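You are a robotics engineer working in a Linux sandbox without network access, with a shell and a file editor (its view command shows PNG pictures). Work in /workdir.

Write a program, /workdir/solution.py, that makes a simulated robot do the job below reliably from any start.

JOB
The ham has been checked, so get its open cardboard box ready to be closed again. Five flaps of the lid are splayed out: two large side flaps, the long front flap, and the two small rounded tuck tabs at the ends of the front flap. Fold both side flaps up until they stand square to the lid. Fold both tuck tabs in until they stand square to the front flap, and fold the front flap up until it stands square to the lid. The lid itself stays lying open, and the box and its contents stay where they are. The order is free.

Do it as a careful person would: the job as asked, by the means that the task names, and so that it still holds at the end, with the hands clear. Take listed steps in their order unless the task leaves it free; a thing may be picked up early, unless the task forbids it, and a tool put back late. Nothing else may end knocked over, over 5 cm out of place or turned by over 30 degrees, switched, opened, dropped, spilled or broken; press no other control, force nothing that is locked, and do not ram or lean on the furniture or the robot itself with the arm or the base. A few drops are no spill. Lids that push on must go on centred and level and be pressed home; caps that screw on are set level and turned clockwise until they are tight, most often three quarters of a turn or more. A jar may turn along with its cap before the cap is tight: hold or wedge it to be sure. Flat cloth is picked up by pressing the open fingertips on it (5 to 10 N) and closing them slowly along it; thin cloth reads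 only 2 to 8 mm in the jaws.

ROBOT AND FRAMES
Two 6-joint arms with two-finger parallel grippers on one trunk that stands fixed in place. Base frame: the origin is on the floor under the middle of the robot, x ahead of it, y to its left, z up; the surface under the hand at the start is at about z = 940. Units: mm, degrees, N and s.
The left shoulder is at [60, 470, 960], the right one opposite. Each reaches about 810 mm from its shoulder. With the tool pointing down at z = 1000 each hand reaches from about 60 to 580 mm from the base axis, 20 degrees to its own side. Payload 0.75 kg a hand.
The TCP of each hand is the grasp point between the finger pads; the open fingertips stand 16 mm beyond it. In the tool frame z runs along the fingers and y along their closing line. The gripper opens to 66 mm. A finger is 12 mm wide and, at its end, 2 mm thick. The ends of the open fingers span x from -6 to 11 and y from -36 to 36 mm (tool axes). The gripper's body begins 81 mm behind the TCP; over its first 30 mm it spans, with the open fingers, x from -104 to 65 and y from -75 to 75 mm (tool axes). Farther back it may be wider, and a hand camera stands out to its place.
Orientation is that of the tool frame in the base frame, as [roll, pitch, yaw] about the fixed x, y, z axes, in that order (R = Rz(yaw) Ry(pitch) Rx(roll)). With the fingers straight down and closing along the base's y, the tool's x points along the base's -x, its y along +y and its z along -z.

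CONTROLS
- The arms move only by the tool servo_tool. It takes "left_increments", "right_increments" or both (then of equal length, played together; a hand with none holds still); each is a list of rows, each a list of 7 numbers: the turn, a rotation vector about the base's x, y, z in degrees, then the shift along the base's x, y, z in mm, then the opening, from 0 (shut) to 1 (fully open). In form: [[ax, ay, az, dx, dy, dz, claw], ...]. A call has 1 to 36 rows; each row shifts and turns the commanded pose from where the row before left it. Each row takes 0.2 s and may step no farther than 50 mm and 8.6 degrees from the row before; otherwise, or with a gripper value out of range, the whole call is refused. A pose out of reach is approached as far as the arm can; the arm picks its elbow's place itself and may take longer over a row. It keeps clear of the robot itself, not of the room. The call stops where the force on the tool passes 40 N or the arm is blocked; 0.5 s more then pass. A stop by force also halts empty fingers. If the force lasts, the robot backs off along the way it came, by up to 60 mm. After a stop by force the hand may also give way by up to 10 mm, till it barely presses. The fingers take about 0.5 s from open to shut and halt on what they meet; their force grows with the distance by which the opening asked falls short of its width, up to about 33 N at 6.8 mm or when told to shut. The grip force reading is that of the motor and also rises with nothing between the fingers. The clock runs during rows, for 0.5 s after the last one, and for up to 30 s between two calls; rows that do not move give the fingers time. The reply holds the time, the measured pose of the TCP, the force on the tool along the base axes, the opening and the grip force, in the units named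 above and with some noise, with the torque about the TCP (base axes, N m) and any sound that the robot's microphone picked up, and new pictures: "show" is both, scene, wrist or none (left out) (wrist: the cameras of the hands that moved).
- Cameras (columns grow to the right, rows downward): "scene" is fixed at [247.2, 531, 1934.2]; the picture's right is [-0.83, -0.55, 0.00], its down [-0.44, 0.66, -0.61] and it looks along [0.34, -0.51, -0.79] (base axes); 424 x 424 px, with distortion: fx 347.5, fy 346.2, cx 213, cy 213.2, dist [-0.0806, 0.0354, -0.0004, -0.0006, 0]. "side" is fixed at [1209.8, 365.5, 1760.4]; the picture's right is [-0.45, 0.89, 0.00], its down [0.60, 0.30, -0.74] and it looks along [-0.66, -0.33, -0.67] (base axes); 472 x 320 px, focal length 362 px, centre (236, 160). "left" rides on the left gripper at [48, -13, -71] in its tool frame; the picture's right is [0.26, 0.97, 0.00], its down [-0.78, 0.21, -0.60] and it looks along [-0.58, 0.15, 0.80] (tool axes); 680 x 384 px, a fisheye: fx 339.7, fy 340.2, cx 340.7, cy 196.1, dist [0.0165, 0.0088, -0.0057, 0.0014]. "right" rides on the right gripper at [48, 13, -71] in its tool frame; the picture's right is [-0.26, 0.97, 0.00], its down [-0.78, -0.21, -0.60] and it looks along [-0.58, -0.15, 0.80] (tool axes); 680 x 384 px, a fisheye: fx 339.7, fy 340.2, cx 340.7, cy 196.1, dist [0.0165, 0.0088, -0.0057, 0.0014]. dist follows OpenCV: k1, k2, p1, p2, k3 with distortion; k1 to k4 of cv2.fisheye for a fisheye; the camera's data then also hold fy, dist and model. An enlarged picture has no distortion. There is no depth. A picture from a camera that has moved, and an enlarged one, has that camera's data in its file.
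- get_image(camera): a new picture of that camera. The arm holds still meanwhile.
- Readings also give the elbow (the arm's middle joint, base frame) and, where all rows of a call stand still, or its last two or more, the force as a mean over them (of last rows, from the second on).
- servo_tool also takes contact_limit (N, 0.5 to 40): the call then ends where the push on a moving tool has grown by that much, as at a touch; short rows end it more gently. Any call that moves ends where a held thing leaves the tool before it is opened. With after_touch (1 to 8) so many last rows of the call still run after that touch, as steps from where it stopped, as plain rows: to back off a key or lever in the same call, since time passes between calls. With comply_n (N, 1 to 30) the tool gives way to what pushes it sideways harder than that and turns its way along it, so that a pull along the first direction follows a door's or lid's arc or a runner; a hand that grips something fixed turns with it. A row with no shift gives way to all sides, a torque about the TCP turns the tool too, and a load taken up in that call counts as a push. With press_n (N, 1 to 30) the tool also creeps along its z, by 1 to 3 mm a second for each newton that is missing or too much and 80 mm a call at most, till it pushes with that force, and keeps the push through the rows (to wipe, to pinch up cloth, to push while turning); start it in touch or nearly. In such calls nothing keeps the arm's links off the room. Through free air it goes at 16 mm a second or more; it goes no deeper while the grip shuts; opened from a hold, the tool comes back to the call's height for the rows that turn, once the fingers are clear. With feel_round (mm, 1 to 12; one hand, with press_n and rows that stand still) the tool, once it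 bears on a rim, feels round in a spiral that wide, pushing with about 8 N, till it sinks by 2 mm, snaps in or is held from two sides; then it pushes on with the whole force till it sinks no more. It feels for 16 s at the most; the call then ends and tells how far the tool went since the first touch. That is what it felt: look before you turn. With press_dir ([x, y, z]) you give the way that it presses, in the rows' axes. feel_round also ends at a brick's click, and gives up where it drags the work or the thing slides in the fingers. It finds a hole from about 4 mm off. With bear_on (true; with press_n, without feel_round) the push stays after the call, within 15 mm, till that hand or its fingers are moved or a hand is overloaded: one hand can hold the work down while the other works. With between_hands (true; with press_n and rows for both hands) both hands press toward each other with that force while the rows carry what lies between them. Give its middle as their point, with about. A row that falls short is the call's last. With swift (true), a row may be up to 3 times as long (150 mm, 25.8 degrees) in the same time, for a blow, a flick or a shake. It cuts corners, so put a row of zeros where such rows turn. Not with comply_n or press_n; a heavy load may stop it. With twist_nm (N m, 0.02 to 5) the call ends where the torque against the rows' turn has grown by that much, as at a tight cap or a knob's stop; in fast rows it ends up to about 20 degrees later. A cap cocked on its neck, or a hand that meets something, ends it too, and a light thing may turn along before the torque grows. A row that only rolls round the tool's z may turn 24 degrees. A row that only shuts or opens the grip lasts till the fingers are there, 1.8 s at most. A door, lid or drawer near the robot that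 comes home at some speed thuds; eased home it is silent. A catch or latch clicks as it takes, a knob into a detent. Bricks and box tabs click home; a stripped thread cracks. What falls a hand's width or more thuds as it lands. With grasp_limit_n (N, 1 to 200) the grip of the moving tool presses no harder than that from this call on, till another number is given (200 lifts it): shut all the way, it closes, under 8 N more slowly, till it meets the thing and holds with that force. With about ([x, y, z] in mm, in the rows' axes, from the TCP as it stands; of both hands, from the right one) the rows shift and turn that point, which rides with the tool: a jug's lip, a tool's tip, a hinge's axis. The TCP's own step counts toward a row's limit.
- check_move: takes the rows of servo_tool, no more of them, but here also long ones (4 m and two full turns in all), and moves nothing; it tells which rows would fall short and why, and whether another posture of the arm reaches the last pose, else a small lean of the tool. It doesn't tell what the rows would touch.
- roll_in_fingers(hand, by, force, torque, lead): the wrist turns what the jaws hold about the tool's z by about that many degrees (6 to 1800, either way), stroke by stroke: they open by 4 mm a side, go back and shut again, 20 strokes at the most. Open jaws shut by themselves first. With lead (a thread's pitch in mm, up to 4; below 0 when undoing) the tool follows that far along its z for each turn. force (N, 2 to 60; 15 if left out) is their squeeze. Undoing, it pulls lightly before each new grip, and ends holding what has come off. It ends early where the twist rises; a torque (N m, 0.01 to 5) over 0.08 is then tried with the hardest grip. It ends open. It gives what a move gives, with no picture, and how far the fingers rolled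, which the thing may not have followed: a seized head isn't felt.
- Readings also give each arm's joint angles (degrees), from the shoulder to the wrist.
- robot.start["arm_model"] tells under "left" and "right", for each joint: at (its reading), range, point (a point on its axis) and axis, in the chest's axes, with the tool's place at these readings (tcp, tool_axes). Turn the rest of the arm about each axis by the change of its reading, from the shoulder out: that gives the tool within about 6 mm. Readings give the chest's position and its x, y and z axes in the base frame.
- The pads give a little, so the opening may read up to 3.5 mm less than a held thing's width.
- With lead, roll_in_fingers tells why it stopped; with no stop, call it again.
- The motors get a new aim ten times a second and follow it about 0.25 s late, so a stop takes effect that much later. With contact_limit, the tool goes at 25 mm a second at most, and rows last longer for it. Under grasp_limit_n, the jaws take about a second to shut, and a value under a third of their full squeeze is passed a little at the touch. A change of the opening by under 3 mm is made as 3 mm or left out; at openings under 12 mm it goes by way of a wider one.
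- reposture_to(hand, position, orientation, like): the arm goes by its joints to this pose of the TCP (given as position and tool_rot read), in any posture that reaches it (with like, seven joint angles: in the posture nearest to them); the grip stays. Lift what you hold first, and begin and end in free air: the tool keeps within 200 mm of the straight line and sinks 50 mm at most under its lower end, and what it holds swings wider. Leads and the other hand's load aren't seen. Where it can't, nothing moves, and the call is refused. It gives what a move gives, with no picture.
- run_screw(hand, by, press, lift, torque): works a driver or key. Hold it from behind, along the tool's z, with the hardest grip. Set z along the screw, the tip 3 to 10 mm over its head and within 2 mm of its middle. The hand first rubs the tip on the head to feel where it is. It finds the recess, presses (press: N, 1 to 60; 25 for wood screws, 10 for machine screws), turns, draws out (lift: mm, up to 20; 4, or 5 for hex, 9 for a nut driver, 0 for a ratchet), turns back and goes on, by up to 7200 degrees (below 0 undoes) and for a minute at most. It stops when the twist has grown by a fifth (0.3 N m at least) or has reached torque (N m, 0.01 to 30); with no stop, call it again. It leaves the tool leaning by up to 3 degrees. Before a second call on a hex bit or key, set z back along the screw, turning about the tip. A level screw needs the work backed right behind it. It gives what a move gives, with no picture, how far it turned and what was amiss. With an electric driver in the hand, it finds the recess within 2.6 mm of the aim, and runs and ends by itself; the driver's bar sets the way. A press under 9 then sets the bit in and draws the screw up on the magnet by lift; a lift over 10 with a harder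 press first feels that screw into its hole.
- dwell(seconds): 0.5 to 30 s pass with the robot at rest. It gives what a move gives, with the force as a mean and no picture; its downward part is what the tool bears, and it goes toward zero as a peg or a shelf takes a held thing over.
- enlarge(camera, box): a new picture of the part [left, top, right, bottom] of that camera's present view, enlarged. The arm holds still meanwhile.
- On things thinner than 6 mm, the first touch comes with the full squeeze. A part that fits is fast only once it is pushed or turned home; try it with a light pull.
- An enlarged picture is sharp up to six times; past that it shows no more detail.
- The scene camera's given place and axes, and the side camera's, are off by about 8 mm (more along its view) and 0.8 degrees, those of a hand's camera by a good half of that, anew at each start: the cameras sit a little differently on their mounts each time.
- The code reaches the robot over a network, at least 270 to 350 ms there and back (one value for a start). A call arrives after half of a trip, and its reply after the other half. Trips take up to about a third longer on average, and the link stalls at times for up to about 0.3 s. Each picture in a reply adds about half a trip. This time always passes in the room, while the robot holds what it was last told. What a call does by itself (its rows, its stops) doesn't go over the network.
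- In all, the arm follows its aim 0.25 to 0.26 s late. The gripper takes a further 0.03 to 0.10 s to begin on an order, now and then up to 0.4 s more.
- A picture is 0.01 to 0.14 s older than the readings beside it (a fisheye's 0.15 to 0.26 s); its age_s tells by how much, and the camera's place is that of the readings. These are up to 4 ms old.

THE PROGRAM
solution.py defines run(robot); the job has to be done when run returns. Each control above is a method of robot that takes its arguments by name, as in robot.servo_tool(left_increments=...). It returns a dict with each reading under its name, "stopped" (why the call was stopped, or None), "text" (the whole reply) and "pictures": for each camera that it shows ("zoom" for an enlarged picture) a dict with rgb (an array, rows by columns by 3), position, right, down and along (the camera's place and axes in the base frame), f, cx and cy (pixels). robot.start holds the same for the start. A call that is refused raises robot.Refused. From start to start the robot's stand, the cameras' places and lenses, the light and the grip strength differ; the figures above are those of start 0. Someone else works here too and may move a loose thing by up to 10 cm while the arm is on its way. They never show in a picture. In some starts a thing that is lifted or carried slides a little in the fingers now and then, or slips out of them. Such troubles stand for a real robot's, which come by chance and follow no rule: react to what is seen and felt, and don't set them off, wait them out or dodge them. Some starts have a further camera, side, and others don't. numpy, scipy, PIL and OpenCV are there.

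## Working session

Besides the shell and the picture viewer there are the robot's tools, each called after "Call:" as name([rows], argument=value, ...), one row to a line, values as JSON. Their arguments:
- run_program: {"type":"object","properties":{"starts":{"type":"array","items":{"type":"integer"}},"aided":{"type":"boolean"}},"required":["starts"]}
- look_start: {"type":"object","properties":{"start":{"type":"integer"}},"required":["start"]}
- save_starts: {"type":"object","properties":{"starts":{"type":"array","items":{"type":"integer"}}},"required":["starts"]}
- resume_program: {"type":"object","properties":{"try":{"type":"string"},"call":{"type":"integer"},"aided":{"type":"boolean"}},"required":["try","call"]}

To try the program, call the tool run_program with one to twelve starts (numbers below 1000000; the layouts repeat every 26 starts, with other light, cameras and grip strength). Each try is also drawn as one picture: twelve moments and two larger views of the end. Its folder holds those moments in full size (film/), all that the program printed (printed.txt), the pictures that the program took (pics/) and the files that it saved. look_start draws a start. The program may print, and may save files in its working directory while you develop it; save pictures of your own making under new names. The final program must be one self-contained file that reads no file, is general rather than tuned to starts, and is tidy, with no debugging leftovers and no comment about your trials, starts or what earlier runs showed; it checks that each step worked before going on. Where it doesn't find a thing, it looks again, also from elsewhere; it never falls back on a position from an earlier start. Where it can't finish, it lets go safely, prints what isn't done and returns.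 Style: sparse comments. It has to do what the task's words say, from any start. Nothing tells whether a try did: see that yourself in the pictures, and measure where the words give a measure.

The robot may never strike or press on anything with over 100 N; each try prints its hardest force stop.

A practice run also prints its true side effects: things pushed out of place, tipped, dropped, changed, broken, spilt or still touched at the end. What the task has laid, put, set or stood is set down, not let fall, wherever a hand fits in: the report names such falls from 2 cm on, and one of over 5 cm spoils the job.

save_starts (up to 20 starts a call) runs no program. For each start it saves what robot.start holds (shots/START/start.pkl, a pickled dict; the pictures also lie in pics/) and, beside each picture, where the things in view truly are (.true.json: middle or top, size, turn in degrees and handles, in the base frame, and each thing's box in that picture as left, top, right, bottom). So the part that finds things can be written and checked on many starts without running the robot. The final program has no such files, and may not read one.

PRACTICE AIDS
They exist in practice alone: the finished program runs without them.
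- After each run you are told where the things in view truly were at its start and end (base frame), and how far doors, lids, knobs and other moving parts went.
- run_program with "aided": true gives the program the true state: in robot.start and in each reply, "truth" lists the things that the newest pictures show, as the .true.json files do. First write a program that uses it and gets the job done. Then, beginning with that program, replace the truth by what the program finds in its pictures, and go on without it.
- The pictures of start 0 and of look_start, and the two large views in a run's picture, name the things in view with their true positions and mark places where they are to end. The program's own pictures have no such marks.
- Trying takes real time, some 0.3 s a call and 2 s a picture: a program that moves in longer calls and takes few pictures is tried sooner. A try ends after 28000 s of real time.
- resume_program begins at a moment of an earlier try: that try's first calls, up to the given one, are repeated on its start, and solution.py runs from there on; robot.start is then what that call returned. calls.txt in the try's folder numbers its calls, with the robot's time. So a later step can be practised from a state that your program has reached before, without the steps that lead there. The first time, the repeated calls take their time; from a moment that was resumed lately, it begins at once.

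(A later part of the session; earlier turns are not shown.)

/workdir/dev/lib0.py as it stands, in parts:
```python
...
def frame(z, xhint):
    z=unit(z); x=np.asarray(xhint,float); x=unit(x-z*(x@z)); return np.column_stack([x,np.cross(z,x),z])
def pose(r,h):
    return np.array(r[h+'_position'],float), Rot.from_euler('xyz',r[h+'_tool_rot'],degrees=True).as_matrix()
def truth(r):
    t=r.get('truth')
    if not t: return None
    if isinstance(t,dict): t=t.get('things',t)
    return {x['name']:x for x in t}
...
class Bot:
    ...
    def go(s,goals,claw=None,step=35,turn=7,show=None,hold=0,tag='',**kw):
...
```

```bash
cd /workdir; cat > dev/card0.py <<'EOF'
import numpy as np
from scipy.spatial.transform import Rotation as Rot
U_,V_,N_=np.eye(3)
THICK=3.0
SIDE_V,TAB_V=299.0,310.5
SIDE=np.array([(12,2),(42,121),(53,128),(276,128),(283.5,122),(303.6,2)],float)
TAB=np.array([(8.8,2),(9.6,110),(17,117),(35,113.6),(57,106.6),(75.8,96.3),(92.1,82.9),(106.4,66.6),(117.9,46.2),(125.2,24.4),(128.2,2)])
FRONT=np.array([(-310,0),(-310,132),(310,132),(310,0)],float)
LID=np.array([(0,-310),(12,-301),(311,-301),(311,301),(12,301),(0,310)],float)
FLAPS=['left side','right side','left tab','right tab','front']
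OUT={'left side':SIDE,'right side':SIDE,'left tab':TAB,'right tab':TAB,'front':FRONT,'lid':LID}
def axes(name,ang):
    """hinge point, along, radial, inward normal in the lid frame"""
    if name=='lid': return np.zeros(3),U_,V_,N_
    t=np.radians(ang[name]); s=1 if name.startswith('left') else -1
    if name=='front': H,a,out,up=np.zeros(3),V_,-U_,N_
    elif name.endswith('side'): H,a,out,up=s*SIDE_V*V_,U_,s*V_,N_
    else:
        _,_,a,up=axes('front',ang); H,out=s*TAB_V*V_,s*V_
    return H,a,out*np.sin(t)+up*np.cos(t),-out*np.cos(t)+up*np.sin(t)
def lidframe(x,y,z=995,yaw=0,tilt=16.8):
    return np.array([x,y,z],float),Rot.from_euler('yz',[-tilt,yaw],degrees=True).as_matrix()

GRIP={'side':dict(a=110,r=92,beta=48,lean=lambda t:18),
      'tab':dict(a=52,r=72,beta=-35,lean=lambda t:15),
      'front':dict(a=220,r=98,beta=0,lean=lambda t:32-0.72*t)}
def push_pose(lid,ang,name,s,theta,way,off=0,lift=0,grip=None):
    """TCP pose with the pushing fingertip on the flap at theta; way=+1 folds in"""
    g=grip or GRIP[name.split()[-1]]
    H,a,r,m=axes(name,{**ang,name:theta})
    if name=='front': a=a*s
    b=np.radians(g['beta']); l=np.radians(g['lean'](theta) if way>0 else 5)
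    d=-r*np.cos(b)+a*np.sin(b); m=m*way
    z=d*np.cos(l)+m*np.sin(l); y=m*np.cos(l)-d*np.sin(l)
    tip=H+a*g['a']+r*g['r']+m*(off-THICK/2)-d*lift
    p=tip-16*z+33*y
    if name=='front': y=y*way*s
    else: y=-y*way*s
    R=np.column_stack([np.cross(y,z),y,z])
    return lid[0]+lid[1]@p,lid[1]@R
EOF
cat > dev/kin.py <<'EOF'
import numpy as np,pickle,cv2
from scipy.optimize import least_squares
from card0 import *
AM=pickle.load(open('/workdir/shots/0/start.pkl','rb'))['arm_model']
J=[0,1,3,4,5,6]
def fk(h,q):
    m=AM[h];R=np.eye(3);t=np.zeros(3);pts=[]
    for k,j in enumerate(J):
        p=np.array(m['point'][j]);pts.append(R@p+t+[0,0,960])
        a=np.array(m['axis'][j]);Q=cv2.Rodrigues(a/np.linalg.norm(a)*np.radians(q[k]-m['at'][j]))[0]
        t=t+R@(p-Q@p);R=R@Q
    return R@m['tcp']+t+[0,0,960],R@np.array(m['tool_axes']).T,pts
def ik(h,p,R,q0):
    rg=np.array(AM[h]['range'])[J]
    def f(q):
        a,B,_=fk(h,q);return np.r_[a-p,300*Rot.from_matrix(B@R.T).as_rotvec()]
    s=least_squares(f,np.clip(q0,rg[:,0]+.1,rg[:,1]-.1),bounds=(rg[:,0],rg[:,1]));return s.x,np.linalg.norm(s.fun)
def home(h): return np.array(AM[h]['at'])[J]
def boxpts(x,y,z,n=7):
    return np.array([(a,b,c) for a in np.linspace(*x,n) for b in np.linspace(*y,n) for c in np.linspace(*z,3)])
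FING=np.array([(x,sg*y,z) for t in np.linspace(0,1,16) for sg in(1,-1) for z in [16-97*t] for x in np.linspace(-6-18*t,11+14*t,3) for y in (33,36+32*min(1,t*1.4))])
BODY=np.vstack([boxpts((-25,25),(-75,75),(-111,-81)),boxpts((-104,0),(-30,30),(-130,-81)),boxpts((30,66),(-31,31),(-105,-60)),boxpts((-35,35),(-35,35),(-230,-111))])
def dist(lid,ang,name,P):
    H,a,r,m=axes(name,ang);Q=(P-lid[0])@lid[1]-H
    uv=np.c_[Q@a,Q@r];poly=OUT[name].astype(np.float32)
    d=np.array([max(0,-cv2.pointPolygonTest(poly,(float(u),float(v)),True)) for u,v in uv])
    return np.hypot(d,Q@m).min()
def report(h,lid,ang,p,R,q,tag):
    q,e=ik(h,p,R,q);F=p+FING@R.T;B=p+BODY@R.T
    print('%-14s'%tag,np.round(p),np.round(q),'e%.0f'%e,'reach %.0f'%np.linalg.norm(p-200*R[:,2]-[60,470 if h=='left' else -470,960]),'table %.0f'%(min(F[:,2].min(),B[:,2].min())-940),
      ' '.join('%s %.0f/%.0f'%(n[0]+n.split()[-1][:2],dist(lid,ang,n,F),dist(lid,ang,n,B)) for n in (h+' side',h+' tab','front','lid')))
    return q
EOF
cat > dev/chk1.py <<'EOF'
from kin import *
for lid in (lidframe(617,-50),lidframe(567,0)):
  for h,s in (('left',1),):
    ang={'left side':60,'right side':60,'left tab':60,'right tab':60,'front':69}
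    for name in (h+' side',h+' tab','front'):
        q=home(h);t0=ang[name]
        q=report(h,lid,ang,*push_pose(lid,ang,name,s,t0,1,-25,75),q,name+' pre')
        q=report(h,lid,ang,*push_pose(lid,ang,name,s,t0,1,-25,0),q,name+' in')
        for t in (t0,45,30,15,0):
            ang[name]=t;q=report(h,lid,ang,*push_pose(lid,ang,name,s,t,1),q,'%d'%t)
        q=report(h,lid,ang,*push_pose(lid,ang,name,s,0,1,-25,75),q,name+' out')
        q=report(h,lid,ang,*push_pose(lid,ang,name,s,0,-1,-25,75),q,name+' rev pre')
        q=report(h,lid,ang,*push_pose(lid,ang,name,s,0,-1),q,name+' rev')
    for name in (h+' side',h+' tab'):
        for way in (1,-1):
            q=report(h,lid,ang,*push_pose(lid,ang,name,s,0,way),home(h),name+' late')
  print()
EOF
cd dev; python3 chk1.py
```

```text
left side pre  [ 628.  387. 1081.] [ -8.  25.  97. 119.  65. -75.] e0 reach 443 table 49 lsi 28/89 lta 41/35 ffr 135/131 lli 135/146
left side in   [ 688.  343. 1073.] [ -2.  35.  81. 121.  58. -72.] e0 reach 497 table 41 lsi 20/19 lta 23/0 ffr 123/89 lli 86/90
60             [ 682.  331. 1094.] [ -0.  32.  82. 121.  55. -71.] e0 reach 495 table 62 lsi 1/12 lta 33/0 ffr 119/85 lli 82/85
45             [ 677.  308. 1112.] [  3.  25.  82. 109.  41. -70.] e0 reach 494 table 102 lsi 1/12 lta 24/0 ffr 120/86 lli 82/86
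30             [ 673.  282. 1124.] [  9.  22.  79.  89.  27. -60.] e0 reach 502 table 123 lsi 2/12 lta 34/23 ffr 122/87 lli 82/88
15             [ 672.  253. 1128.] [ 16.  21.  74.  45.  18. -26.] e0 reach 517 table 137 lsi 1/12 lta 56/52 ffr 124/89 lli 83/91
0              [ 673.  224. 1126.] [23. 24. 66. -7. 24. 16.] e0 reach 537 table 146 lsi 2/12 lta 87/72 ffr 127/91 lli 83/93
left side out  [ 605.  249. 1158.] [23.  9. 83. -8. 23. 17.] e0 reach 492 table 178 lsi 28/89 lta 101/83 ffr 143/120 lli 136/153
left side rev pre [ 611.  254. 1155.] [ 32.  16.  73. -51.  45.  57.] e0 reach 520 table 179 lsi 28/84 lta 109/94 ffr 142/118 lli 134/151
left side rev  [ 679.  279. 1123.] [ 25.  26.  63. -47.  40.  51.] e0 reach 545 table 147 lsi 2/10 lta 78/58 ffr 126/91 lli 84/94
left tab pre   [ 514.  392. 1080.] [-14.   5. 111.  87.  67. -37.] e0 reach 392 table 81 lsi 157/238 lta 49/124 ffr 130/173 lli 166/244
left tab in    [ 555.  339. 1047.] [ -5.  13. 106.  93.  59. -41.] e0 reach 409 table 47 lsi 91/173 lta 26/52 ffr 71/104 lli 93/172
60             [ 556.  327. 1068.] [ -3.  12. 104.  92.  57. -37.] e0 reach 417 table 68 lsi 80/163 lta 1/46 ffr 66/98 lli 89/167
45             [ 558.  307. 1083.] [  2.   9.  97.  71.  50. -23.] e0 reach 444 table 101 lsi 62/143 lta 2/46 ffr 66/98 lli 89/167
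30             [ 558.  284. 1092.] [ 9.  8. 89. 46. 48. -5.] e0 reach 473 table 113 lsi 55/116 lta 1/46 ffr 65/98 lli 88/167
15             [ 558.  259. 1095.] [17. 11. 79. 22. 52. 10.] e0 reach 502 table 121 lsi 59/94 lta 1/46 ffr 65/98 lli 88/167
0              [ 558.  234. 1091.] [25. 16. 69.  2. 61. 20.] e0 reach 531 table 124 lsi 51/79 lta 2/46 ffr 65/98 lli 88/167
left tab out   [ 520.  259. 1156.] [24.  9. 67.  2. 70. 19.] e0 reach 535 table 189 lsi 94/158 lta 49/124 ffr 130/173 lli 166/244
left tab rev pre [ 522.  265. 1151.] [ 32.  15.  58. -20.  83.  31.] e0 reach 557 table 189 lsi 88/151 lta 49/121 ffr 127/169 lli 164/242
left tab rev   [ 561.  290. 1087.] [ 26.  17.  67. -19.  71.  30.] e0 reach 535 table 125 lsi 49/75 lta 2/45 ffr 65/98 lli 89/168
front pre      [ 440.  170. 1018.] [ 57.   8. 113. -86.  51.  23.] e0 reach 381 table 35 lsi 171/229 lta 85/109 ffr 42/107 lli 157/233
front in       [ 515.  170. 1012.] [ 48.  16. 103. -88.  44.  19.] e0 reach 423 table 29 lsi 107/155 lta 73/42 ffr 15/36 lli 86/161
69             [ 517.  170. 1037.] [ 48.  14. 100. -83.  44.  13.] e0 reach 432 table 54 lsi 105/152 lta 74/49 ffr 0/45 lli 98/169
45             [ 532.  170. 1077.] [ 45.  14.  89. -62.  45. -11.] e0 reach 472 table 97 lsi 91/129 lta 74/52 ffr 1/42 lli 98/174
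30             [ 549.  170. 1097.] [ 43.  16.  79. -50.  49. -25.] e0 reach 503 table 118 lsi 79/113 lta 75/53 ffr 2/43 lli 98/174
15             [ 571.  170. 1113.] [ 40.  21.  66. -39.  55. -37.] e0 reach 537 table 135 lsi 71/96 lta 76/55 ffr 2/45 lli 97/172
0              [ 597.  170. 1124.] [ 38.  29.  50. -31.  63. -48.] e0 reach 572 table 146 lsi 68/81 lta 78/58 ffr 2/48 lli 96/168
front out      [ 551.  170. 1188.] [ 41.  24.  45. -31.  73. -50.] e0 reach 579 table 211 lsi 108/157 lta 96/131 ffr 49/125 lli 174/247
front rev pre  [ 557.  170. 1177.] [ 33.  41.  11.  -7. 111. -61.] e67 reach 684 table 214 lsi 85/124 lta 93/125 ffr 49/119 lli 173/249
front rev      [ 555.  170. 1098.] [ 34.  47.  11.  -7. 109. -60.] e27 reach 638 table 135 lsi 66/65 lta 74/52 ffr 1/42 lli 98/174
left side late [ 673.  224. 1126.] [23. 24. 66. -7. 24. 16.] e0 reach 537 table 146 lsi 2/12 lta 3/1 ffr 19/0 lli 83/93
left side late [ 679.  279. 1123.] [ 25.  26.  63. -47.  40.  51.] e0 reach 545 table 147 lsi 2/10 lta 15/1 ffr 22/0 lli 84/94
left tab late  [ 686.  234. 1084.] [ 12.  57.  11.  37. 124.  40.] e188 reach 816 table 121 lsi 13/0 lta 2/46 ffr 65/98 lli 48/26
left tab late  [ 683.  290. 1080.] [ 14.  52.  20.   7. 126.  17.] e201 reach 820 table 122 lsi 0/0 lta 2/45 ffr 65/98 lli 47/23

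left side pre  [ 578.  437. 1081.] [-16.  18. 107. 115.  73. -76.] e0 reach 405 table 49 lsi 28/89 lta 41/35 ffr 135/131 lli 135/146
left side in   [ 638.  393. 1073.] [ -8.  27.  95. 119.  66. -75.] e0 reach 452 table 41 lsi 20/19 lta 23/0 ffr 123/89 lli 86/90
60             [ 632.  381. 1094.] [ -7.  24.  96. 119.  63. -73.] e0 reach 449 table 62 lsi 1/12 lta 33/0 ffr 119/85 lli 82/85
45             [ 627.  358. 1112.] [ -3.  16.  96. 110.  49. -74.] e0 reach 447 table 102 lsi 1/12 lta 24/0 ffr 120/86 lli 82/86
30             [ 623.  332. 1124.] [  3.  11.  95.  96.  33. -69.] e0 reach 452 table 123 lsi 2/12 lta 34/23 ffr 122/87 lli 82/88
15             [ 622.  303. 1128.] [ 11.   9.  91.  66.  19. -49.] e0 reach 464 table 137 lsi 1/12 lta 56/52 ffr 124/89 lli 83/91
0              [ 623.  274. 1126.] [19. 11. 86.  3. 17.  5.] e0 reach 481 table 146 lsi 2/12 lta 87/72 ffr 127/91 lli 83/93
left side out  [ 555.  299. 1158.] [19. -3. 98.  3. 19.  5.] e0 reach 440 table 178 lsi 28/89 lta 101/83 ffr 143/120 lli 136/153
left side rev pre [ 561.  304. 1155.] [ 30.   2.  91. -54.  40.  61.] e0 reach 463 table 179 lsi 28/84 lta 109/94 ffr 142/118 lli 134/151
left side rev  [ 629.  329. 1123.] [ 22.  12.  84. -52.  32.  57.] e0 reach 487 table 147 lsi 2/10 lta 78/58 ffr 126/91 lli 84/94
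left tab pre   [ 464.  442. 1080.] [-25.  -0. 117.  83.  77. -39.] e0 reach 364 table 81 lsi 157/238 lta 49/124 ffr 130/173 lli 166/244
left tab in    [ 505.  389. 1047.] [-14.   7. 116.  90.  67. -44.] e0 reach 370 table 47 lsi 91/173 lta 26/52 ffr 71/104 lli 93/172
60             [ 506.  377. 1068.] [-12.   4. 114.  89.  65. -40.] e0 reach 377 table 68 lsi 80/163 lta 1/46 ffr 66/98 lli 89/167
45             [ 508.  357. 1083.] [ -6.  -0. 108.  72.  56. -29.] e0 reach 401 table 101 lsi 62/143 lta 2/46 ffr 66/98 lli 89/167
30             [ 508.  334. 1092.] [  2.  -2. 101.  50.  51. -14.] e0 reach 428 table 113 lsi 55/116 lta 1/46 ffr 65/98 lli 88/167
15             [ 508.  309. 1095.] [11. -1. 94. 26. 51.  2.] e0 reach 454 table 121 lsi 59/94 lta 1/46 ffr 65/98 lli 88/167
0              [ 508.  284. 1091.] [21.  3. 87.  4. 56. 15.] e0 reach 478 table 124 lsi 51/79 lta 2/46 ffr 65/98 lli 88/167
left tab out   [ 470.  309. 1156.] [19. -5. 84.  5. 68. 15.] e0 reach 489 table 189 lsi 94/158 lta 49/124 ffr 130/173 lli 166/244
left tab rev pre [ 472.  315. 1151.] [ 29.   0.  78. -19.  78.  30.] e0 reach 507 table 189 lsi 88/151 lta 49/121 ffr 127/169 lli 164/242
left tab rev   [ 511.  340. 1087.] [ 23.   4.  86. -18.  65.  28.] e0 reach 482 table 125 lsi 49/75 lta 2/45 ffr 65/98 lli 89/168
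front pre      [ 390.  220. 1018.] [ 60.  -3. 128. -87.  54.  28.] e0 reach 318 table 35 lsi 171/229 lta 85/109 ffr 42/107 lli 157/233
front in       [ 465.  220. 1012.] [ 49.   5. 119. -93.  44.  27.] e0 reach 356 table 29 lsi 107/155 lta 73/42 ffr 15/36 lli 86/161
69             [ 467.  220. 1037.] [ 48.   2. 117. -88.  44.  20.] e0 reach 367 table 54 lsi 105/152 lta 74/49 ffr 0/45 lli 98/169
45             [ 482.  220. 1077.] [ 45.   1. 106. -66.  43.  -6.] e0 reach 410 table 97 lsi 91/129 lta 74/52 ffr 1/42 lli 98/174
30             [ 499.  220. 1097.] [ 43.   3.  97. -53.  46. -20.] e0 reach 443 table 118 lsi 79/113 lta 75/53 ffr 2/43 lli 98/174
15             [ 521.  220. 1113.] [ 40.   6.  87. -42.  50. -33.] e0 reach 478 table 135 lsi 71/96 lta 76/55 ffr 2/45 lli 97/172
0              [ 547.  220. 1124.] [ 37.  12.  76. -33.  55. -43.] e0 reach 513 table 146 lsi 68/81 lta 78/58 ffr 2/48 lli 96/168
front out      [ 501.  220. 1188.] [ 41.   6.  71. -32.  66. -46.] e0 reach 526 table 211 lsi 108/157 lta 96/131 ffr 49/125 lli 174/247
front rev pre  [ 507.  220. 1177.] [ 32.  38.  11.  -7. 119. -63.] e21 reach 631 table 214 lsi 85/124 lta 93/125 ffr 49/119 lli 173/249
front rev      [ 505.  220. 1098.] [ 32.  27.  45.  -6.  98. -60.] e0 reach 580 table 135 lsi 66/65 lta 74/52 ffr 2/42 lli 98/174
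left side late [ 623.  274. 1126.] [19. 11. 86.  3. 17.  5.] e0 reach 481 table 146 lsi 2/12 lta 3/1 ffr 19/0 lli 83/93
left side late [ 629.  329. 1123.] [ 22.  12.  84. -52.  32.  57.] e0 reach 487 table 147 lsi 2/10 lta 15/1 ffr 22/0 lli 84/94
left tab late  [ 636.  284. 1084.] [ 10.  53.  18.  35. 126.  36.] e142 reach 760 table 121 lsi 13/0 lta 2/46 ffr 65/98 lli 48/26
left tab late  [ 633.  340. 1080.] [ 12.  47.  28.   4. 126.  12.] e157 reach 763 table 122 lsi 0/0 lta 2/45 ffr 65/98 lli 47/23
```

```bash
cd /workdir; cat > dev/fing.py <<'EOF'
import pickle,cv2,numpy as np
from scipy.spatial.transform import Rotation as Rot
def proj(c,P):
    q=(P-c['position'])@np.column_stack([c['right'],c['down'],c['along']])
    r=np.hypot(q[:,0],q[:,1]);t=np.arctan2(r,q[:,2]);k=c['dist'];td=t*(1+k[0]*t**2+k[1]*t**4+k[2]*t**6+k[3]*t**8)
    return np.c_[c['f']*td*q[:,0]/r+c['cx'],c['fy']*td*q[:,1]/r+c['cy']]
ims=[]
for s in (0,5,9):
  d=pickle.load(open(f'shots/{s}/start.pkl','rb'));row=[]
  for h in ('left','right'):
    c=d['pictures'][h];im=c['rgb'][:,:,::-1].copy();print(c['f'],im.shape)
    R=Rot.from_euler('xyz',d[h+'_tool_rot'],degrees=True).as_matrix();p=np.array(d[h+'_position'])
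    print((c['position']-p)@R, np.round(R.T@c['along'],2))
    F=np.array([(x,sg*y,z) for t in np.linspace(0,1,16) for sg in(1,-1) for z in [16-97*t] for x in (-6-18*t,11+14*t) for y in (33,36+32*min(1,t*1.4))])
    for u in proj(c,p+F@R.T): cv2.circle(im,tuple(np.int32(u)),2,(0,255,0),-1)
    row.append(im)
  ims.append(np.hstack(row))
cv2.imwrite('tmp/a.png',np.vstack(ims))
EOF
python3 dev/fing.py
```

```text
339.7 (384, 680, 3)
[ 47.19802207 -14.27575915 -71.19725707] [-0.58  0.15  0.8 ]
339.7 (384, 680, 3)
[ 48.2181047   12.75740168 -71.22635103] [-0.58 -0.16  0.8 ]
339.7 (384, 680, 3)
[ 46.67373675 -14.         -71.25659477] [-0.58  0.15  0.8 ]
339.7 (384, 680, 3)
[ 48.47679933  12.33492469 -71.30679883] [-0.58 -0.15  0.8 ]
339.7 (384, 680, 3)
[ 47.2973215  -11.         -71.07153705] [-0.58  0.15  0.8 ]
339.7 (384, 680, 3)
[ 48.02026988  12.59284914 -71.18857936] [-0.58 -0.15  0.8 ]
```

View /workdir/tmp/a.png

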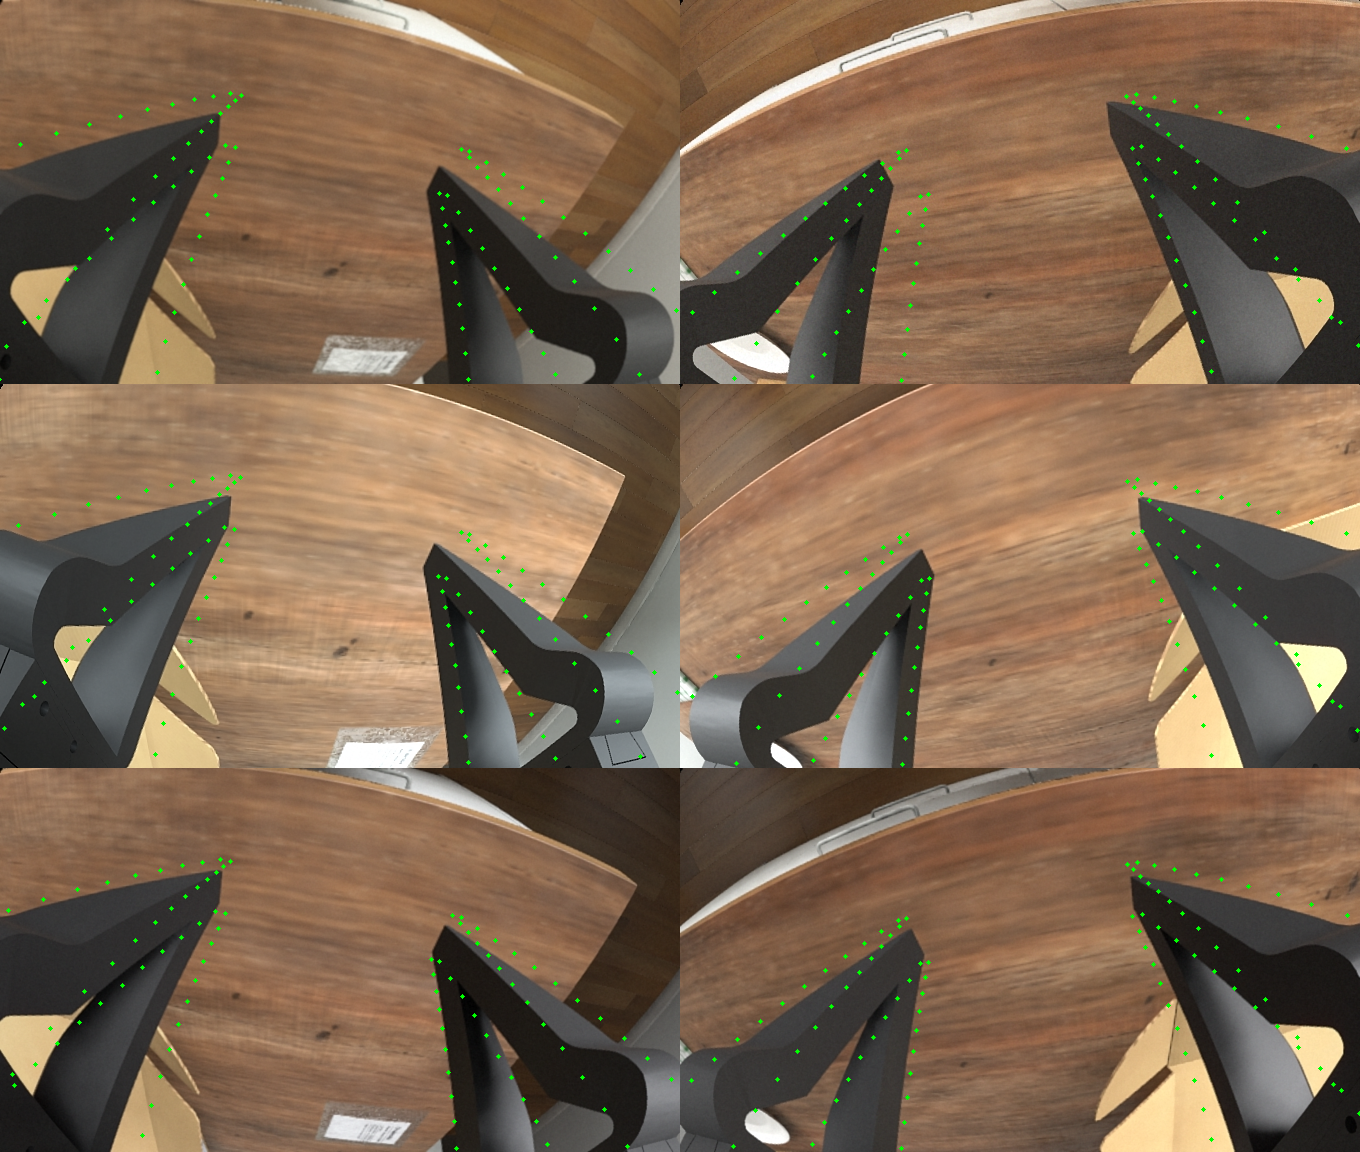

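```bash
cd /workdir/dev; cat > push1.py <<'EOF'
from card0 import *
def push_pose(lid,ang,name,s,theta,way,g,off=0,lift=0):
    H,a,r,m=axes(name,{**ang,name:theta})
    if name=='front': a=a*s
    l=np.radians(g['lean0']+(g['lean1']-g['lean0'])*theta/60); k=np.radians(g['skew0']+(g['skew1']-g['skew0'])*theta/60)
    m=m*way
    d=m*np.sin(l)-r*np.cos(l); y=m*np.cos(l)+r*np.sin(l)
    z=d*np.cos(k)+a*np.sin(k)
    depth=g['edge']-g['r']
    tip=H+a*g['a']+r*g['r']+m*(off-THICK/2-depth*max(0,-np.tan(l)))+r*lift
    p=tip-16*z+33*y
    y=y*way*s*(1 if name=='front' else -1)
    R=np.column_stack([np.cross(y,z),y,z])
    return lid[0]+lid[1]@p,lid[1]@R
EOF
cat > opt1.py <<'EOF'
from kin import *
from push1 import push_pose
import itertools,sys
def segd(P,poly):
    a=poly;b=np.roll(poly,-1,0);e=b-a;w=P[:,None]-a
    t=np.clip((w*e).sum(2)/(e*e).sum(1),0,1);d=np.linalg.norm(w-t[...,None]*e,axis=2).min(1)
    c=e[:,0]*w[...,1]-e[:,1]*w[...,0];ins=(c>=0).all(1)|(c<=0).all(1)
    return np.where(ins,0,d)
def dist2(lid,ang,name,P):
    H,a,r,m=axes(name,ang);Q=(P-lid[0])@lid[1]-H
    return np.hypot(segd(np.c_[Q@a,Q@r],OUT[name]),Q@m).min()
def ev(name,g,ang0,way=1,ths=(60,45,30,15,0)):
    lid=lidframe(617,-50);worst=1e9;reach=0
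    for t,off,lift in [(ths[0],-22,0)]+[(t,0,0) for t in ths]+[(ths[-1],-22,0),(ths[-1],-22,55)]:
        ang={**ang0,name:t};p,R=push_pose(lid,ang,name,1,t,way,g,off,lift)
        F=p+FING@R.T;B=p+BODY@R.T;A=np.vstack([F,B])
        c=[A[:,2].min()-940-5,dist2(lid,ang,name,B)]+[dist2(lid,ang,n,A) for n in ('left side','left tab','front','lid') if n!=name]
        worst=min(worst,min(c));reach=max(reach,np.linalg.norm(p-200*R[:,2]-[60,470,960]))
    return worst,reach
if __name__=='__main__':
  ang={'left side':60,'right side':60,'left tab':60,'right tab':60,'front':69}
  res=[]
  for a,l0,l1,k0,k1 in itertools.product((90,110,130,150),(30,45,60),(0,10,20),(25,35,45),(15,25,35)):
    g=dict(a=a,r=95,edge=128,lean0=l0,lean1=l1,skew0=k0,skew1=k1);w,r=ev('left side',g,ang)
    if r<582: res.append((round(w),round(r),g))
  for x in sorted(res,key=lambda x:-x[0])[:12]:print(x)
EOF
python3 opt1.py
```

```text
(24, 580, {'a': 90, 'r': 95, 'edge': 128, 'lean0': 30, 'lean1': 0, 'skew0': 35, 'skew1': 15})
(24, 580, {'a': 90, 'r': 95, 'edge': 128, 'lean0': 30, 'lean1': 0, 'skew0': 45, 'skew1': 15})
(24, 580, {'a': 90, 'r': 95, 'edge': 128, 'lean0': 45, 'lean1': 0, 'skew0': 25, 'skew1': 15})
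(24, 580, {'a': 90, 'r': 95, 'edge': 128, 'lean0': 45, 'lean1': 0, 'skew0': 35, 'skew1': 15})
(24, 580, {'a': 90, 'r': 95, 'edge': 128, 'lean0': 45, 'lean1': 0, 'skew0': 45, 'skew1': 15})
(24, 580, {'a': 90, 'r': 95, 'edge': 128, 'lean0': 60, 'lean1': 0, 'skew0': 25, 'skew1': 15})
(24, 580, {'a': 90, 'r': 95, 'edge': 128, 'lean0': 60, 'lean1': 0, 'skew0': 35, 'skew1': 15})
(24, 580, {'a': 90, 'r': 95, 'edge': 128, 'lean0': 60, 'lean1': 0, 'skew0': 45, 'skew1': 15})
(23, 580, {'a': 90, 'r': 95, 'edge': 128, 'lean0': 30, 'lean1': 10, 'skew0': 35, 'skew1': 15})
(23, 580, {'a': 90, 'r': 95, 'edge': 128, 'lean0': 30, 'lean1': 10, 'skew0': 45, 'skew1': 15})
(23, 580, {'a': 90, 'r': 95, 'edge': 128, 'lean0': 45, 'lean1': 10, 'skew0': 25, 'skew1': 15})
(23, 580, {'a': 90, 'r': 95, 'edge': 128, 'lean0': 45, 'lean1': 10, 'skew0': 35, 'skew1': 15})
```

```bash
cd /workdir/dev; cat > chk2.py <<'EOF'
from kin import *
from push1 import push_pose
G={'side':dict(a=95,r=95,edge=128,lean0=45,lean1=10,skew0=35,skew1=20),
   'tab':dict(a=50,r=78,edge=108,lean0=45,lean1=12,skew0=-25,skew1=-25),
   'front':dict(a=230,r=100,edge=132,lean0=35,lean1=-12,skew0=-15,skew1=-15)}
B={'side':dict(a=85,r=105,edge=128,lean0=0,lean1=0,skew0=38,skew1=38),
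   'tab':dict(a=45,r=88,edge=110,lean0=0,lean1=0,skew0=-35,skew1=-35),
   'front':dict(a=240,r=110,edge=132,lean0=-20,lean1=-20,skew0=-15,skew1=-15)}
for lid in (lidframe(617,-50),lidframe(567,0)):
  for h,s in (('left',1),):
    ang={'left side':60,'right side':60,'left tab':60,'right tab':60,'front':69}
    for name in (h+' side',h+' tab','front'):
        q=home(h);t0=ang[name];g=G[name.split()[-1]];b=B[name.split()[-1]]
        q=report(h,lid,ang,*push_pose(lid,ang,name,s,t0,1,g,-22,60),q,name+' pre')
        q=report(h,lid,ang,*push_pose(lid,ang,name,s,t0,1,g,-22,0),q,name+' in')
        for t in (t0,45,30,15,0):
            ang[name]=t;q=report(h,lid,ang,*push_pose(lid,ang,name,s,t,1,g),q,'%d'%t)
        q=report(h,lid,ang,*push_pose(lid,ang,name,s,0,1,g,-22,60),q,name+' out')
        q=report(h,lid,ang,*push_pose(lid,ang,name,s,0,-1,b,-22,50),q,name+' rev pre')
        q=report(h,lid,ang,*push_pose(lid,ang,name,s,0,-1,b),q,name+' rev')
  print()
EOF
python3 chk2.py
```

```text
left side pre  [ 676.  398. 1110.] [-11.  41.  48.  77.  76. -19.] e0 reach 575 table 110 lsi 33/91 lta 82/79 ffr 166/195 lli 151/196
left side in   [ 684.  346. 1081.] [ -6.  42.  52.  79.  70. -23.] e0 reach 567 table 81 lsi 23/35 lta 57/20 ffr 119/136 lli 92/136
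60             [ 679.  335. 1100.] [ -4.  40.  53.  78.  69. -21.] e0 reach 566 table 100 lsi 1/32 lta 51/16 ffr 117/133 lli 89/134
45             [ 672.  316. 1118.] [ -1.  33.  59.  73.  60. -20.] e0 reach 554 table 125 lsi 0/31 lta 45/26 ffr 118/126 lli 88/129
30             [ 667.  292. 1132.] [  3.  28.  63.  66.  51. -16.] e0 reach 546 table 145 lsi 1/32 lta 41/40 ffr 119/118 lli 88/123
15             [ 664.  265. 1140.] [  9.  25.  64.  56.  42. -10.] e0 reach 541 table 157 lsi 1/32 lta 51/46 ffr 118/111 lli 88/118
0              [ 662.  236. 1142.] [14. 23. 65. 43. 34. -0.] e0 reach 540 table 163 lsi 0/32 lta 69/63 ffr 115/105 lli 88/114
left side out  [ 645.  258. 1199.] [12. 20. 60. 38. 42.  6.] e0 reach 552 table 220 lsi 29/79 lta 112/111 ffr 171/164 lli 150/176
left side rev pre [ 640.  258. 1177.] [ 27.  25.  49. -26.  58.  31.] e0 reach 574 table 218 lsi 31/76 lta 129/122 ffr 167/158 lli 148/175
left side rev  [ 655.  280. 1129.] [ 24.  23.  61. -27.  47.  33.] e0 reach 551 table 170 lsi 2/37 lta 82/71 ffr 124/111 lli 98/125
left tab pre   [ 567.  395. 1083.] [-13.  18.  88.  75.  74. -16.] e0 reach 475 table 95 lsi 130/205 lta 35/106 ffr 136/182 lli 148/225
left tab in    [ 564.  343. 1054.] [ -6.  18.  94.  79.  66. -21.] e0 reach 454 table 65 lsi 85/165 lta 23/55 ffr 77/123 lli 96/176
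60             [ 566.  332. 1073.] [ -5.  17.  92.  78.  66. -17.] e0 reach 461 table 84 lsi 75/155 lta 1/51 ffr 73/120 lli 92/173
45             [ 567.  316. 1089.] [-1. 15. 87. 69. 63. -9.] e0 reach 477 table 107 lsi 58/140 lta 0/52 ffr 73/119 lli 91/172
30             [ 568.  296. 1101.] [ 3. 15. 82. 59. 62. -1.] e0 reach 494 table 121 lsi 44/126 lta 1/53 ffr 73/117 lli 91/171
15             [ 568.  273. 1109.] [ 7. 15. 76. 49. 61.  8.] e0 reach 511 table 129 lsi 41/108 lta 1/54 ffr 73/115 lli 90/169
0              [ 569.  249. 1110.] [12. 17. 70. 38. 62. 15.] e0 reach 527 table 132 lsi 48/89 lta 0/55 ffr 73/113 lli 90/167
left tab out   [ 573.  271. 1170.] [ 9. 19. 55. 37. 74. 21.] e0 reach 562 table 192 lsi 56/137 lta 34/108 ffr 135/176 lli 147/219
left tab rev pre [ 574.  270. 1150.] [ 26.  25.  43. -13.  84.  24.] e0 reach 583 table 190 lsi 40/122 lta 33/93 ffr 132/163 lli 142/215
left tab rev   [ 570.  292. 1100.] [ 24.  18.  64. -13.  70.  25.] e0 reach 543 table 140 lsi 41/85 lta 2/52 ffr 82/113 lli 98/175
front pre      [ 454.  184. 1009.] [  47.    3.  122. -107.   30.   38.] e0 reach 342 table 25 lsi 153/197 lta 68/70 ffr 27/72 lli 138/197
front in       [ 514.  184. 1004.] [  40.   10.  113. -111.   24.   39.] e0 reach 382 table 20 lsi 101/138 lta 46/13 ffr 22/15 lli 80/140
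69             [ 515.  184. 1026.] [  40.    8.  111. -102.   23.   29.] e0 reach 390 table 42 lsi 98/135 lta 50/21 ffr 1/22 lli 90/147
45             [ 530.  184. 1077.] [ 38.   6. 100. -56.  23. -18.] e0 reach 435 table 97 lsi 84/114 lta 52/28 ffr 2/25 lli 97/156
30             [ 547.  184. 1099.] [ 36.   8.  91. -36.  27. -38.] e0 reach 466 table 118 lsi 71/97 lta 53/30 ffr 1/26 lli 97/156
15             [ 569.  184. 1115.] [ 34.  12.  80. -24.  34. -51.] e0 reach 499 table 135 lsi 62/81 lta 55/32 ffr 0/28 lli 96/154
0              [ 595.  184. 1126.] [ 31.  18.  68. -15.  42. -59.] e0 reach 532 table 146 lsi 56/66 lta 58/36 ffr 0/31 lli 96/151
front out      [ 557.  184. 1177.] [ 34.  12.  67. -16.  50. -59.] e0 reach 535 table 197 lsi 92/127 lta 80/97 ffr 34/93 lli 158/214
front rev pre  [ 565.  194. 1150.] [ 30.  21.  53.  -4.  67. -65.] e0 reach 566 table 174 lsi 60/98 lta 68/77 ffr 30/73 lli 138/197
front rev      [ 559.  194. 1096.] [ 30.  17.  69.  -5.  55. -63.] e0 reach 530 table 119 lsi 48/71 lta 46/39 ffr 2/35 lli 99/157

left side pre  [ 626.  448. 1110.] [-18.  32.  65.  79.  81. -28.] e0 reach 541 table 110 lsi 33/91 lta 82/79 ffr 166/195 lli 151/196
left side in   [ 634.  396. 1081.] [-12.  31.  70.  81.  74. -32.] e0 reach 527 table 81 lsi 23/35 lta 57/20 ffr 119/136 lli 92/136
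60             [ 629.  385. 1100.] [-11.  29.  71.  80.  74. -30.] e0 reach 526 table 100 lsi 1/32 lta 51/16 ffr 117/133 lli 89/134
45             [ 622.  366. 1118.] [ -7.  22.  76.  76.  65. -29.] e0 reach 512 table 125 lsi 0/31 lta 45/26 ffr 118/126 lli 88/129
30             [ 617.  342. 1132.] [ -3.  17.  80.  71.  55. -26.] e0 reach 501 table 145 lsi 1/32 lta 41/40 ffr 119/118 lli 88/123
15             [ 614.  315. 1140.] [  3.  13.  82.  65.  45. -22.] e0 reach 494 table 157 lsi 1/32 lta 51/46 ffr 118/111 lli 88/118
0              [ 612.  286. 1142.] [  9.  11.  84.  54.  34. -14.] e0 reach 489 table 163 lsi 0/32 lta 69/63 ffr 115/105 lli 88/114
left side out  [ 595.  308. 1199.] [ 7.  7. 78. 47. 42. -5.] e0 reach 506 table 220 lsi 29/79 lta 112/111 ffr 171/164 lli 150/176
left side rev pre [ 590.  308. 1177.] [ 24.   9.  73. -26.  49.  32.] e0 reach 521 table 218 lsi 31/76 lta 129/122 ffr 167/158 lli 148/175
left side rev  [ 605.  330. 1129.] [ 20.   9.  81. -26.  40.  33.] e0 reach 496 table 170 lsi 2/37 lta 82/71 ffr 124/111 lli 98/125
left tab pre   [ 517.  445. 1083.] [-21.  12.  97.  74.  81. -21.] e0 reach 445 table 95 lsi 130/205 lta 35/106 ffr 136/182 lli 148/225
left tab in    [ 514.  393. 1054.] [-14.  11. 104.  78.  73. -26.] e0 reach 416 table 65 lsi 85/165 lta 23/55 ffr 77/123 lli 96/176
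60             [ 516.  382. 1073.] [-13.   9. 103.  77.  72. -22.] e0 reach 423 table 84 lsi 75/155 lta 1/51 ffr 73/120 lli 92/173
45             [ 517.  366. 1089.] [ -9.   7.  99.  70.  69. -15.] e0 reach 437 table 107 lsi 58/140 lta 0/52 ffr 73/119 lli 91/172
30             [ 518.  346. 1101.] [-5.  5. 95. 61. 66. -8.] e0 reach 452 table 121 lsi 44/126 lta 1/53 ffr 73/117 lli 91/171
15             [ 518.  323. 1109.] [ 1.  5. 91. 52. 64. -0.] e0 reach 466 table 129 lsi 41/108 lta 1/54 ffr 73/115 lli 90/169
0              [ 519.  299. 1110.] [ 6.  5. 87. 42. 62.  7.] e0 reach 480 table 132 lsi 48/89 lta 0/55 ffr 73/113 lli 90/167
left tab out   [ 523.  321. 1170.] [ 3.  7. 73. 40. 74. 13.] e0 reach 519 table 192 lsi 56/137 lta 34/108 ffr 135/176 lli 147/219
left tab rev pre [ 524.  320. 1150.] [ 23.   8.  68. -12.  75.  23.] e0 reach 533 table 190 lsi 40/122 lta 33/93 ffr 132/163 lli 142/215
left tab rev   [ 520.  342. 1100.] [ 20.   4.  83. -11.  64.  22.] e0 reach 492 table 140 lsi 41/85 lta 2/52 ffr 82/113 lli 98/175
front pre      [ 404.  234. 1009.] [  48.  -10.  137. -109.   31.   42.] e0 reach 278 table 25 lsi 153/197 lta 68/70 ffr 27/72 lli 138/197
front in       [ 464.  234. 1004.] [  39.   -1.  128. -120.   25.   48.] e0 reach 315 table 20 lsi 101/138 lta 46/13 ffr 22/15 lli 80/140
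69             [ 465.  234. 1026.] [  39.   -4.  126. -111.   22.   38.] e0 reach 326 table 42 lsi 98/135 lta 50/21 ffr 1/22 lli 90/147
45             [ 480.  234. 1077.] [ 36.  -6. 115. -60.  20. -14.] e0 reach 375 table 97 lsi 84/114 lta 52/28 ffr 2/25 lli 97/156
30             [ 497.  234. 1099.] [ 34.  -4. 107. -37.  24. -37.] e0 reach 407 table 118 lsi 71/97 lta 53/30 ffr 1/26 lli 97/156
15             [ 519.  234. 1115.] [ 31.  -1.  98. -23.  30. -52.] e0 reach 442 table 135 lsi 62/81 lta 55/32 ffr 0/28 lli 96/154
0              [ 545.  234. 1126.] [ 29.   4.  88. -14.  36. -61.] e0 reach 476 table 146 lsi 56/66 lta 58/36 ffr 0/31 lli 96/151
front out      [ 507.  234. 1177.] [ 32.  -2.  85. -15.  45. -60.] e0 reach 484 table 197 lsi 92/127 lta 80/97 ffr 34/93 lli 158/214
front rev pre  [ 515.  244. 1150.] [ 27.   5.  75.  -2.  61. -67.] e0 reach 514 table 174 lsi 60/98 lta 68/77 ffr 30/73 lli 138/197
front rev      [ 509.  244. 1096.] [ 28.   3.  88.  -3.  50. -66.] e0 reach 475 table 119 lsi 48/71 lta 46/39 ffr 2/35 lli 99/157
```

```bash
cd /workdir; cat > dev/e3.py <<'EOF'
IN={'side':dict(a=95,r=95,edge=128,lean0=45,lean1=5,skew0=35,skew1=17),
   'tab':dict(a=50,r=78,edge=108,lean0=45,lean1=12,skew0=-25,skew1=-25),
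   'front':dict(a=200,r=100,edge=132,lean0=35,lean1=-12,skew0=-5,skew1=-5)}
SG={'left':1,'right':-1}
KEY={'near side flap':'left side','far side flap':'right side','near tuck tab':'left tab','far tuck tab':'right tab','front flap':'front'}
def true_ang(r,ang):
    T=truth(r)
    for k,n in KEY.items():
        if k in T: ang[n]=T[k]['now'] if n!='front' else 90-T[k]['now']
    if 'box lid' in T: ang['lid']=T['box lid']['now']
    return ang
def proj(c,P):
    q=(P-c['position'])@np.column_stack([c['right'],c['down'],c['along']])
    return np.c_[c['f']*q[:,0]/q[:,2]+c['cx'],c['f']*q[:,1]/q[:,2]+c['cy']]
def run(robot):
    b=Bot(robot); T=truth(robot.start)
    O=np.array([T['near tuck tab']['pivot'][0],(T['near tuck tab']['pivot'][1]+T['far tuck tab']['pivot'][1])/2,T['near tuck tab']['pivot'][2]])
    lid=lidframe(*O); ang=true_ang(robot.start,{}); looks=[]
    def view(h,k):
        s=SG[h]
        if k==0: return O+[-170,390*s,240],frame([.25,-.25*s,-.93],[-1,.35*s,0])
        return O+[-180,200*s,225],frame([.2,-.42*s,-.88],[-1,-.5*s,0])
    def look():
        L={'pics':[],'lid':lid}
        for k in (1,0):
            r=b.go({h:[view(h,k)] for h in SG},claw=1,hold=1,tag='view')
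            for h in SG:
                x=robot.get_image(camera=h); L['pics'].append((h+str(k),x['pictures'][h],{a:v for a,v in r.items() if a not in('pictures','text')}));true_ang(x,ang)
        rd={a:v for a,v in r.items() if a not in('pictures','text')}
        for cam in ('scene','side'):
            c=robot.start['pictures'][cam];Hh,W=c['rgb'].shape[:2]
            for h,s in SG.items():
                P=np.array([(u,s*v,n) for u in(-130,310) for v in(230,400) for n in(0,130)])@lid[1].T+lid[0]
                uv=proj(c,P);box=[max(0,uv[:,0].min()),max(0,uv[:,1].min()),min(W,uv[:,0].max()),min(Hh,uv[:,1].max())]
                x=robot.enlarge(camera=cam,box=[int(v) for v in box]);L['pics'].append((cam+'_'+h,x['pictures']['zoom'],rd));true_ang(x,ang)
        L['ang']=dict(ang);looks.append(L);print('LOOK',{k:round(v,1) for k,v in ang.items()})
    def reach(h,name,theta):
        p,R=pose(b.last,h);H,a,r,m=axes(name,{**ang,name:theta})
        tips=np.array([(x,y,16) for x in(-5,7) for y in(-33,33)])@R.T+p
        d=((tips-lid[0])@lid[1]-H);k=np.argsort(d@m)[1]
        return d[k]@m+THICK/2,d[k]@r
    off={n:0. for n in FLAPS}
    def push(jobs):
        def P(h,t,o=0,l=0):
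            n=jobs[h][0];return push_pose(lid,ang,n,SG[h],t,1,IN[n.split()[-1]],off[n]+o,l)
        t0={h:ang[jobs[h][0]] for h in jobs};t1={h:jobs[h][1] for h in jobs}
        b.go({h:[P(h,t0[h],-22,60)] for h in jobs},tag='pre')
        b.go({h:[P(h,t0[h],-22,0)] for h in jobs},step=20,tag='in')
        lag={h:pose(b.last,h)[0]-b.cmd[h][0] for h in jobs}
        ts={h:t0[h]+12 for h in jobs}
        for fr in (0.5,1):
            G={}
            for h in jobs:
                te=t0[h]+12+(t1[h]+5-t0[h]-12)*fr
                G[h]=[(p-lag[h],R) for p,R in (P(h,t) for t in np.linspace(ts[h],te,7)[1:])];ts[h]=te
            b.go(G,step=10,tag='arc')
            lag={h:pose(b.last,h)[0]-b.cmd[h][0] for h in jobs}
        for i in range(8):
            gap={h:off[jobs[h][0]]-reach(h,jobs[h][0],t1[h])[0] for h in jobs};print('gap',{h:round(g,1) for h,g in gap.items()})
            G={h:[(b.cmd[h][0]+lid[1]@axes(jobs[h][0],{**ang,jobs[h][0]:t1[h]})[3]*g*.85,b.cmd[h][1])] for h,g in gap.items() if g>.6}
            if not G:break
            b.go(G,step=3,hold=2,tag='creep')
        end=b.last
        b.go({h:[(b.cmd[h][0]-lid[1]@axes(jobs[h][0],{**ang,jobs[h][0]:t1[h]})[3]*22,b.cmd[h][1]),P(h,t1[h],-22,70)] for h in jobs},step=15,tag='out')
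        look()
        last=b.last;b.last=end
        for h,(n,t) in jobs.items():
            o,r=reach(h,n,ang[n]);print('RESULT',n,'goal',t,'got',round(ang[n],1),'off',round(off[n],1),'->',round(o,1),'r',round(r));off[n]=o
        b.last=last
    look()
    for kind in ('side','tab'):
        for t in (15,0): push({h:(h+' '+kind,t) for h in SG})
    h='left' if O[1]>-10 else 'right'
    for t in (15,0): push({h:('front',t)})
    robot.dwell(seconds=10);print(true_ang(robot.get_image(camera='scene'),ang))
    pickle.dump({'start':robot.start,'looks':looks},open('data.pkl','wb'))
EOF
cat dev/lib0.py dev/card0.py > solution.py; sed 1d dev/push1.py >> solution.py; cat dev/e3.py >> solution.py
```

```text
(no output)
```

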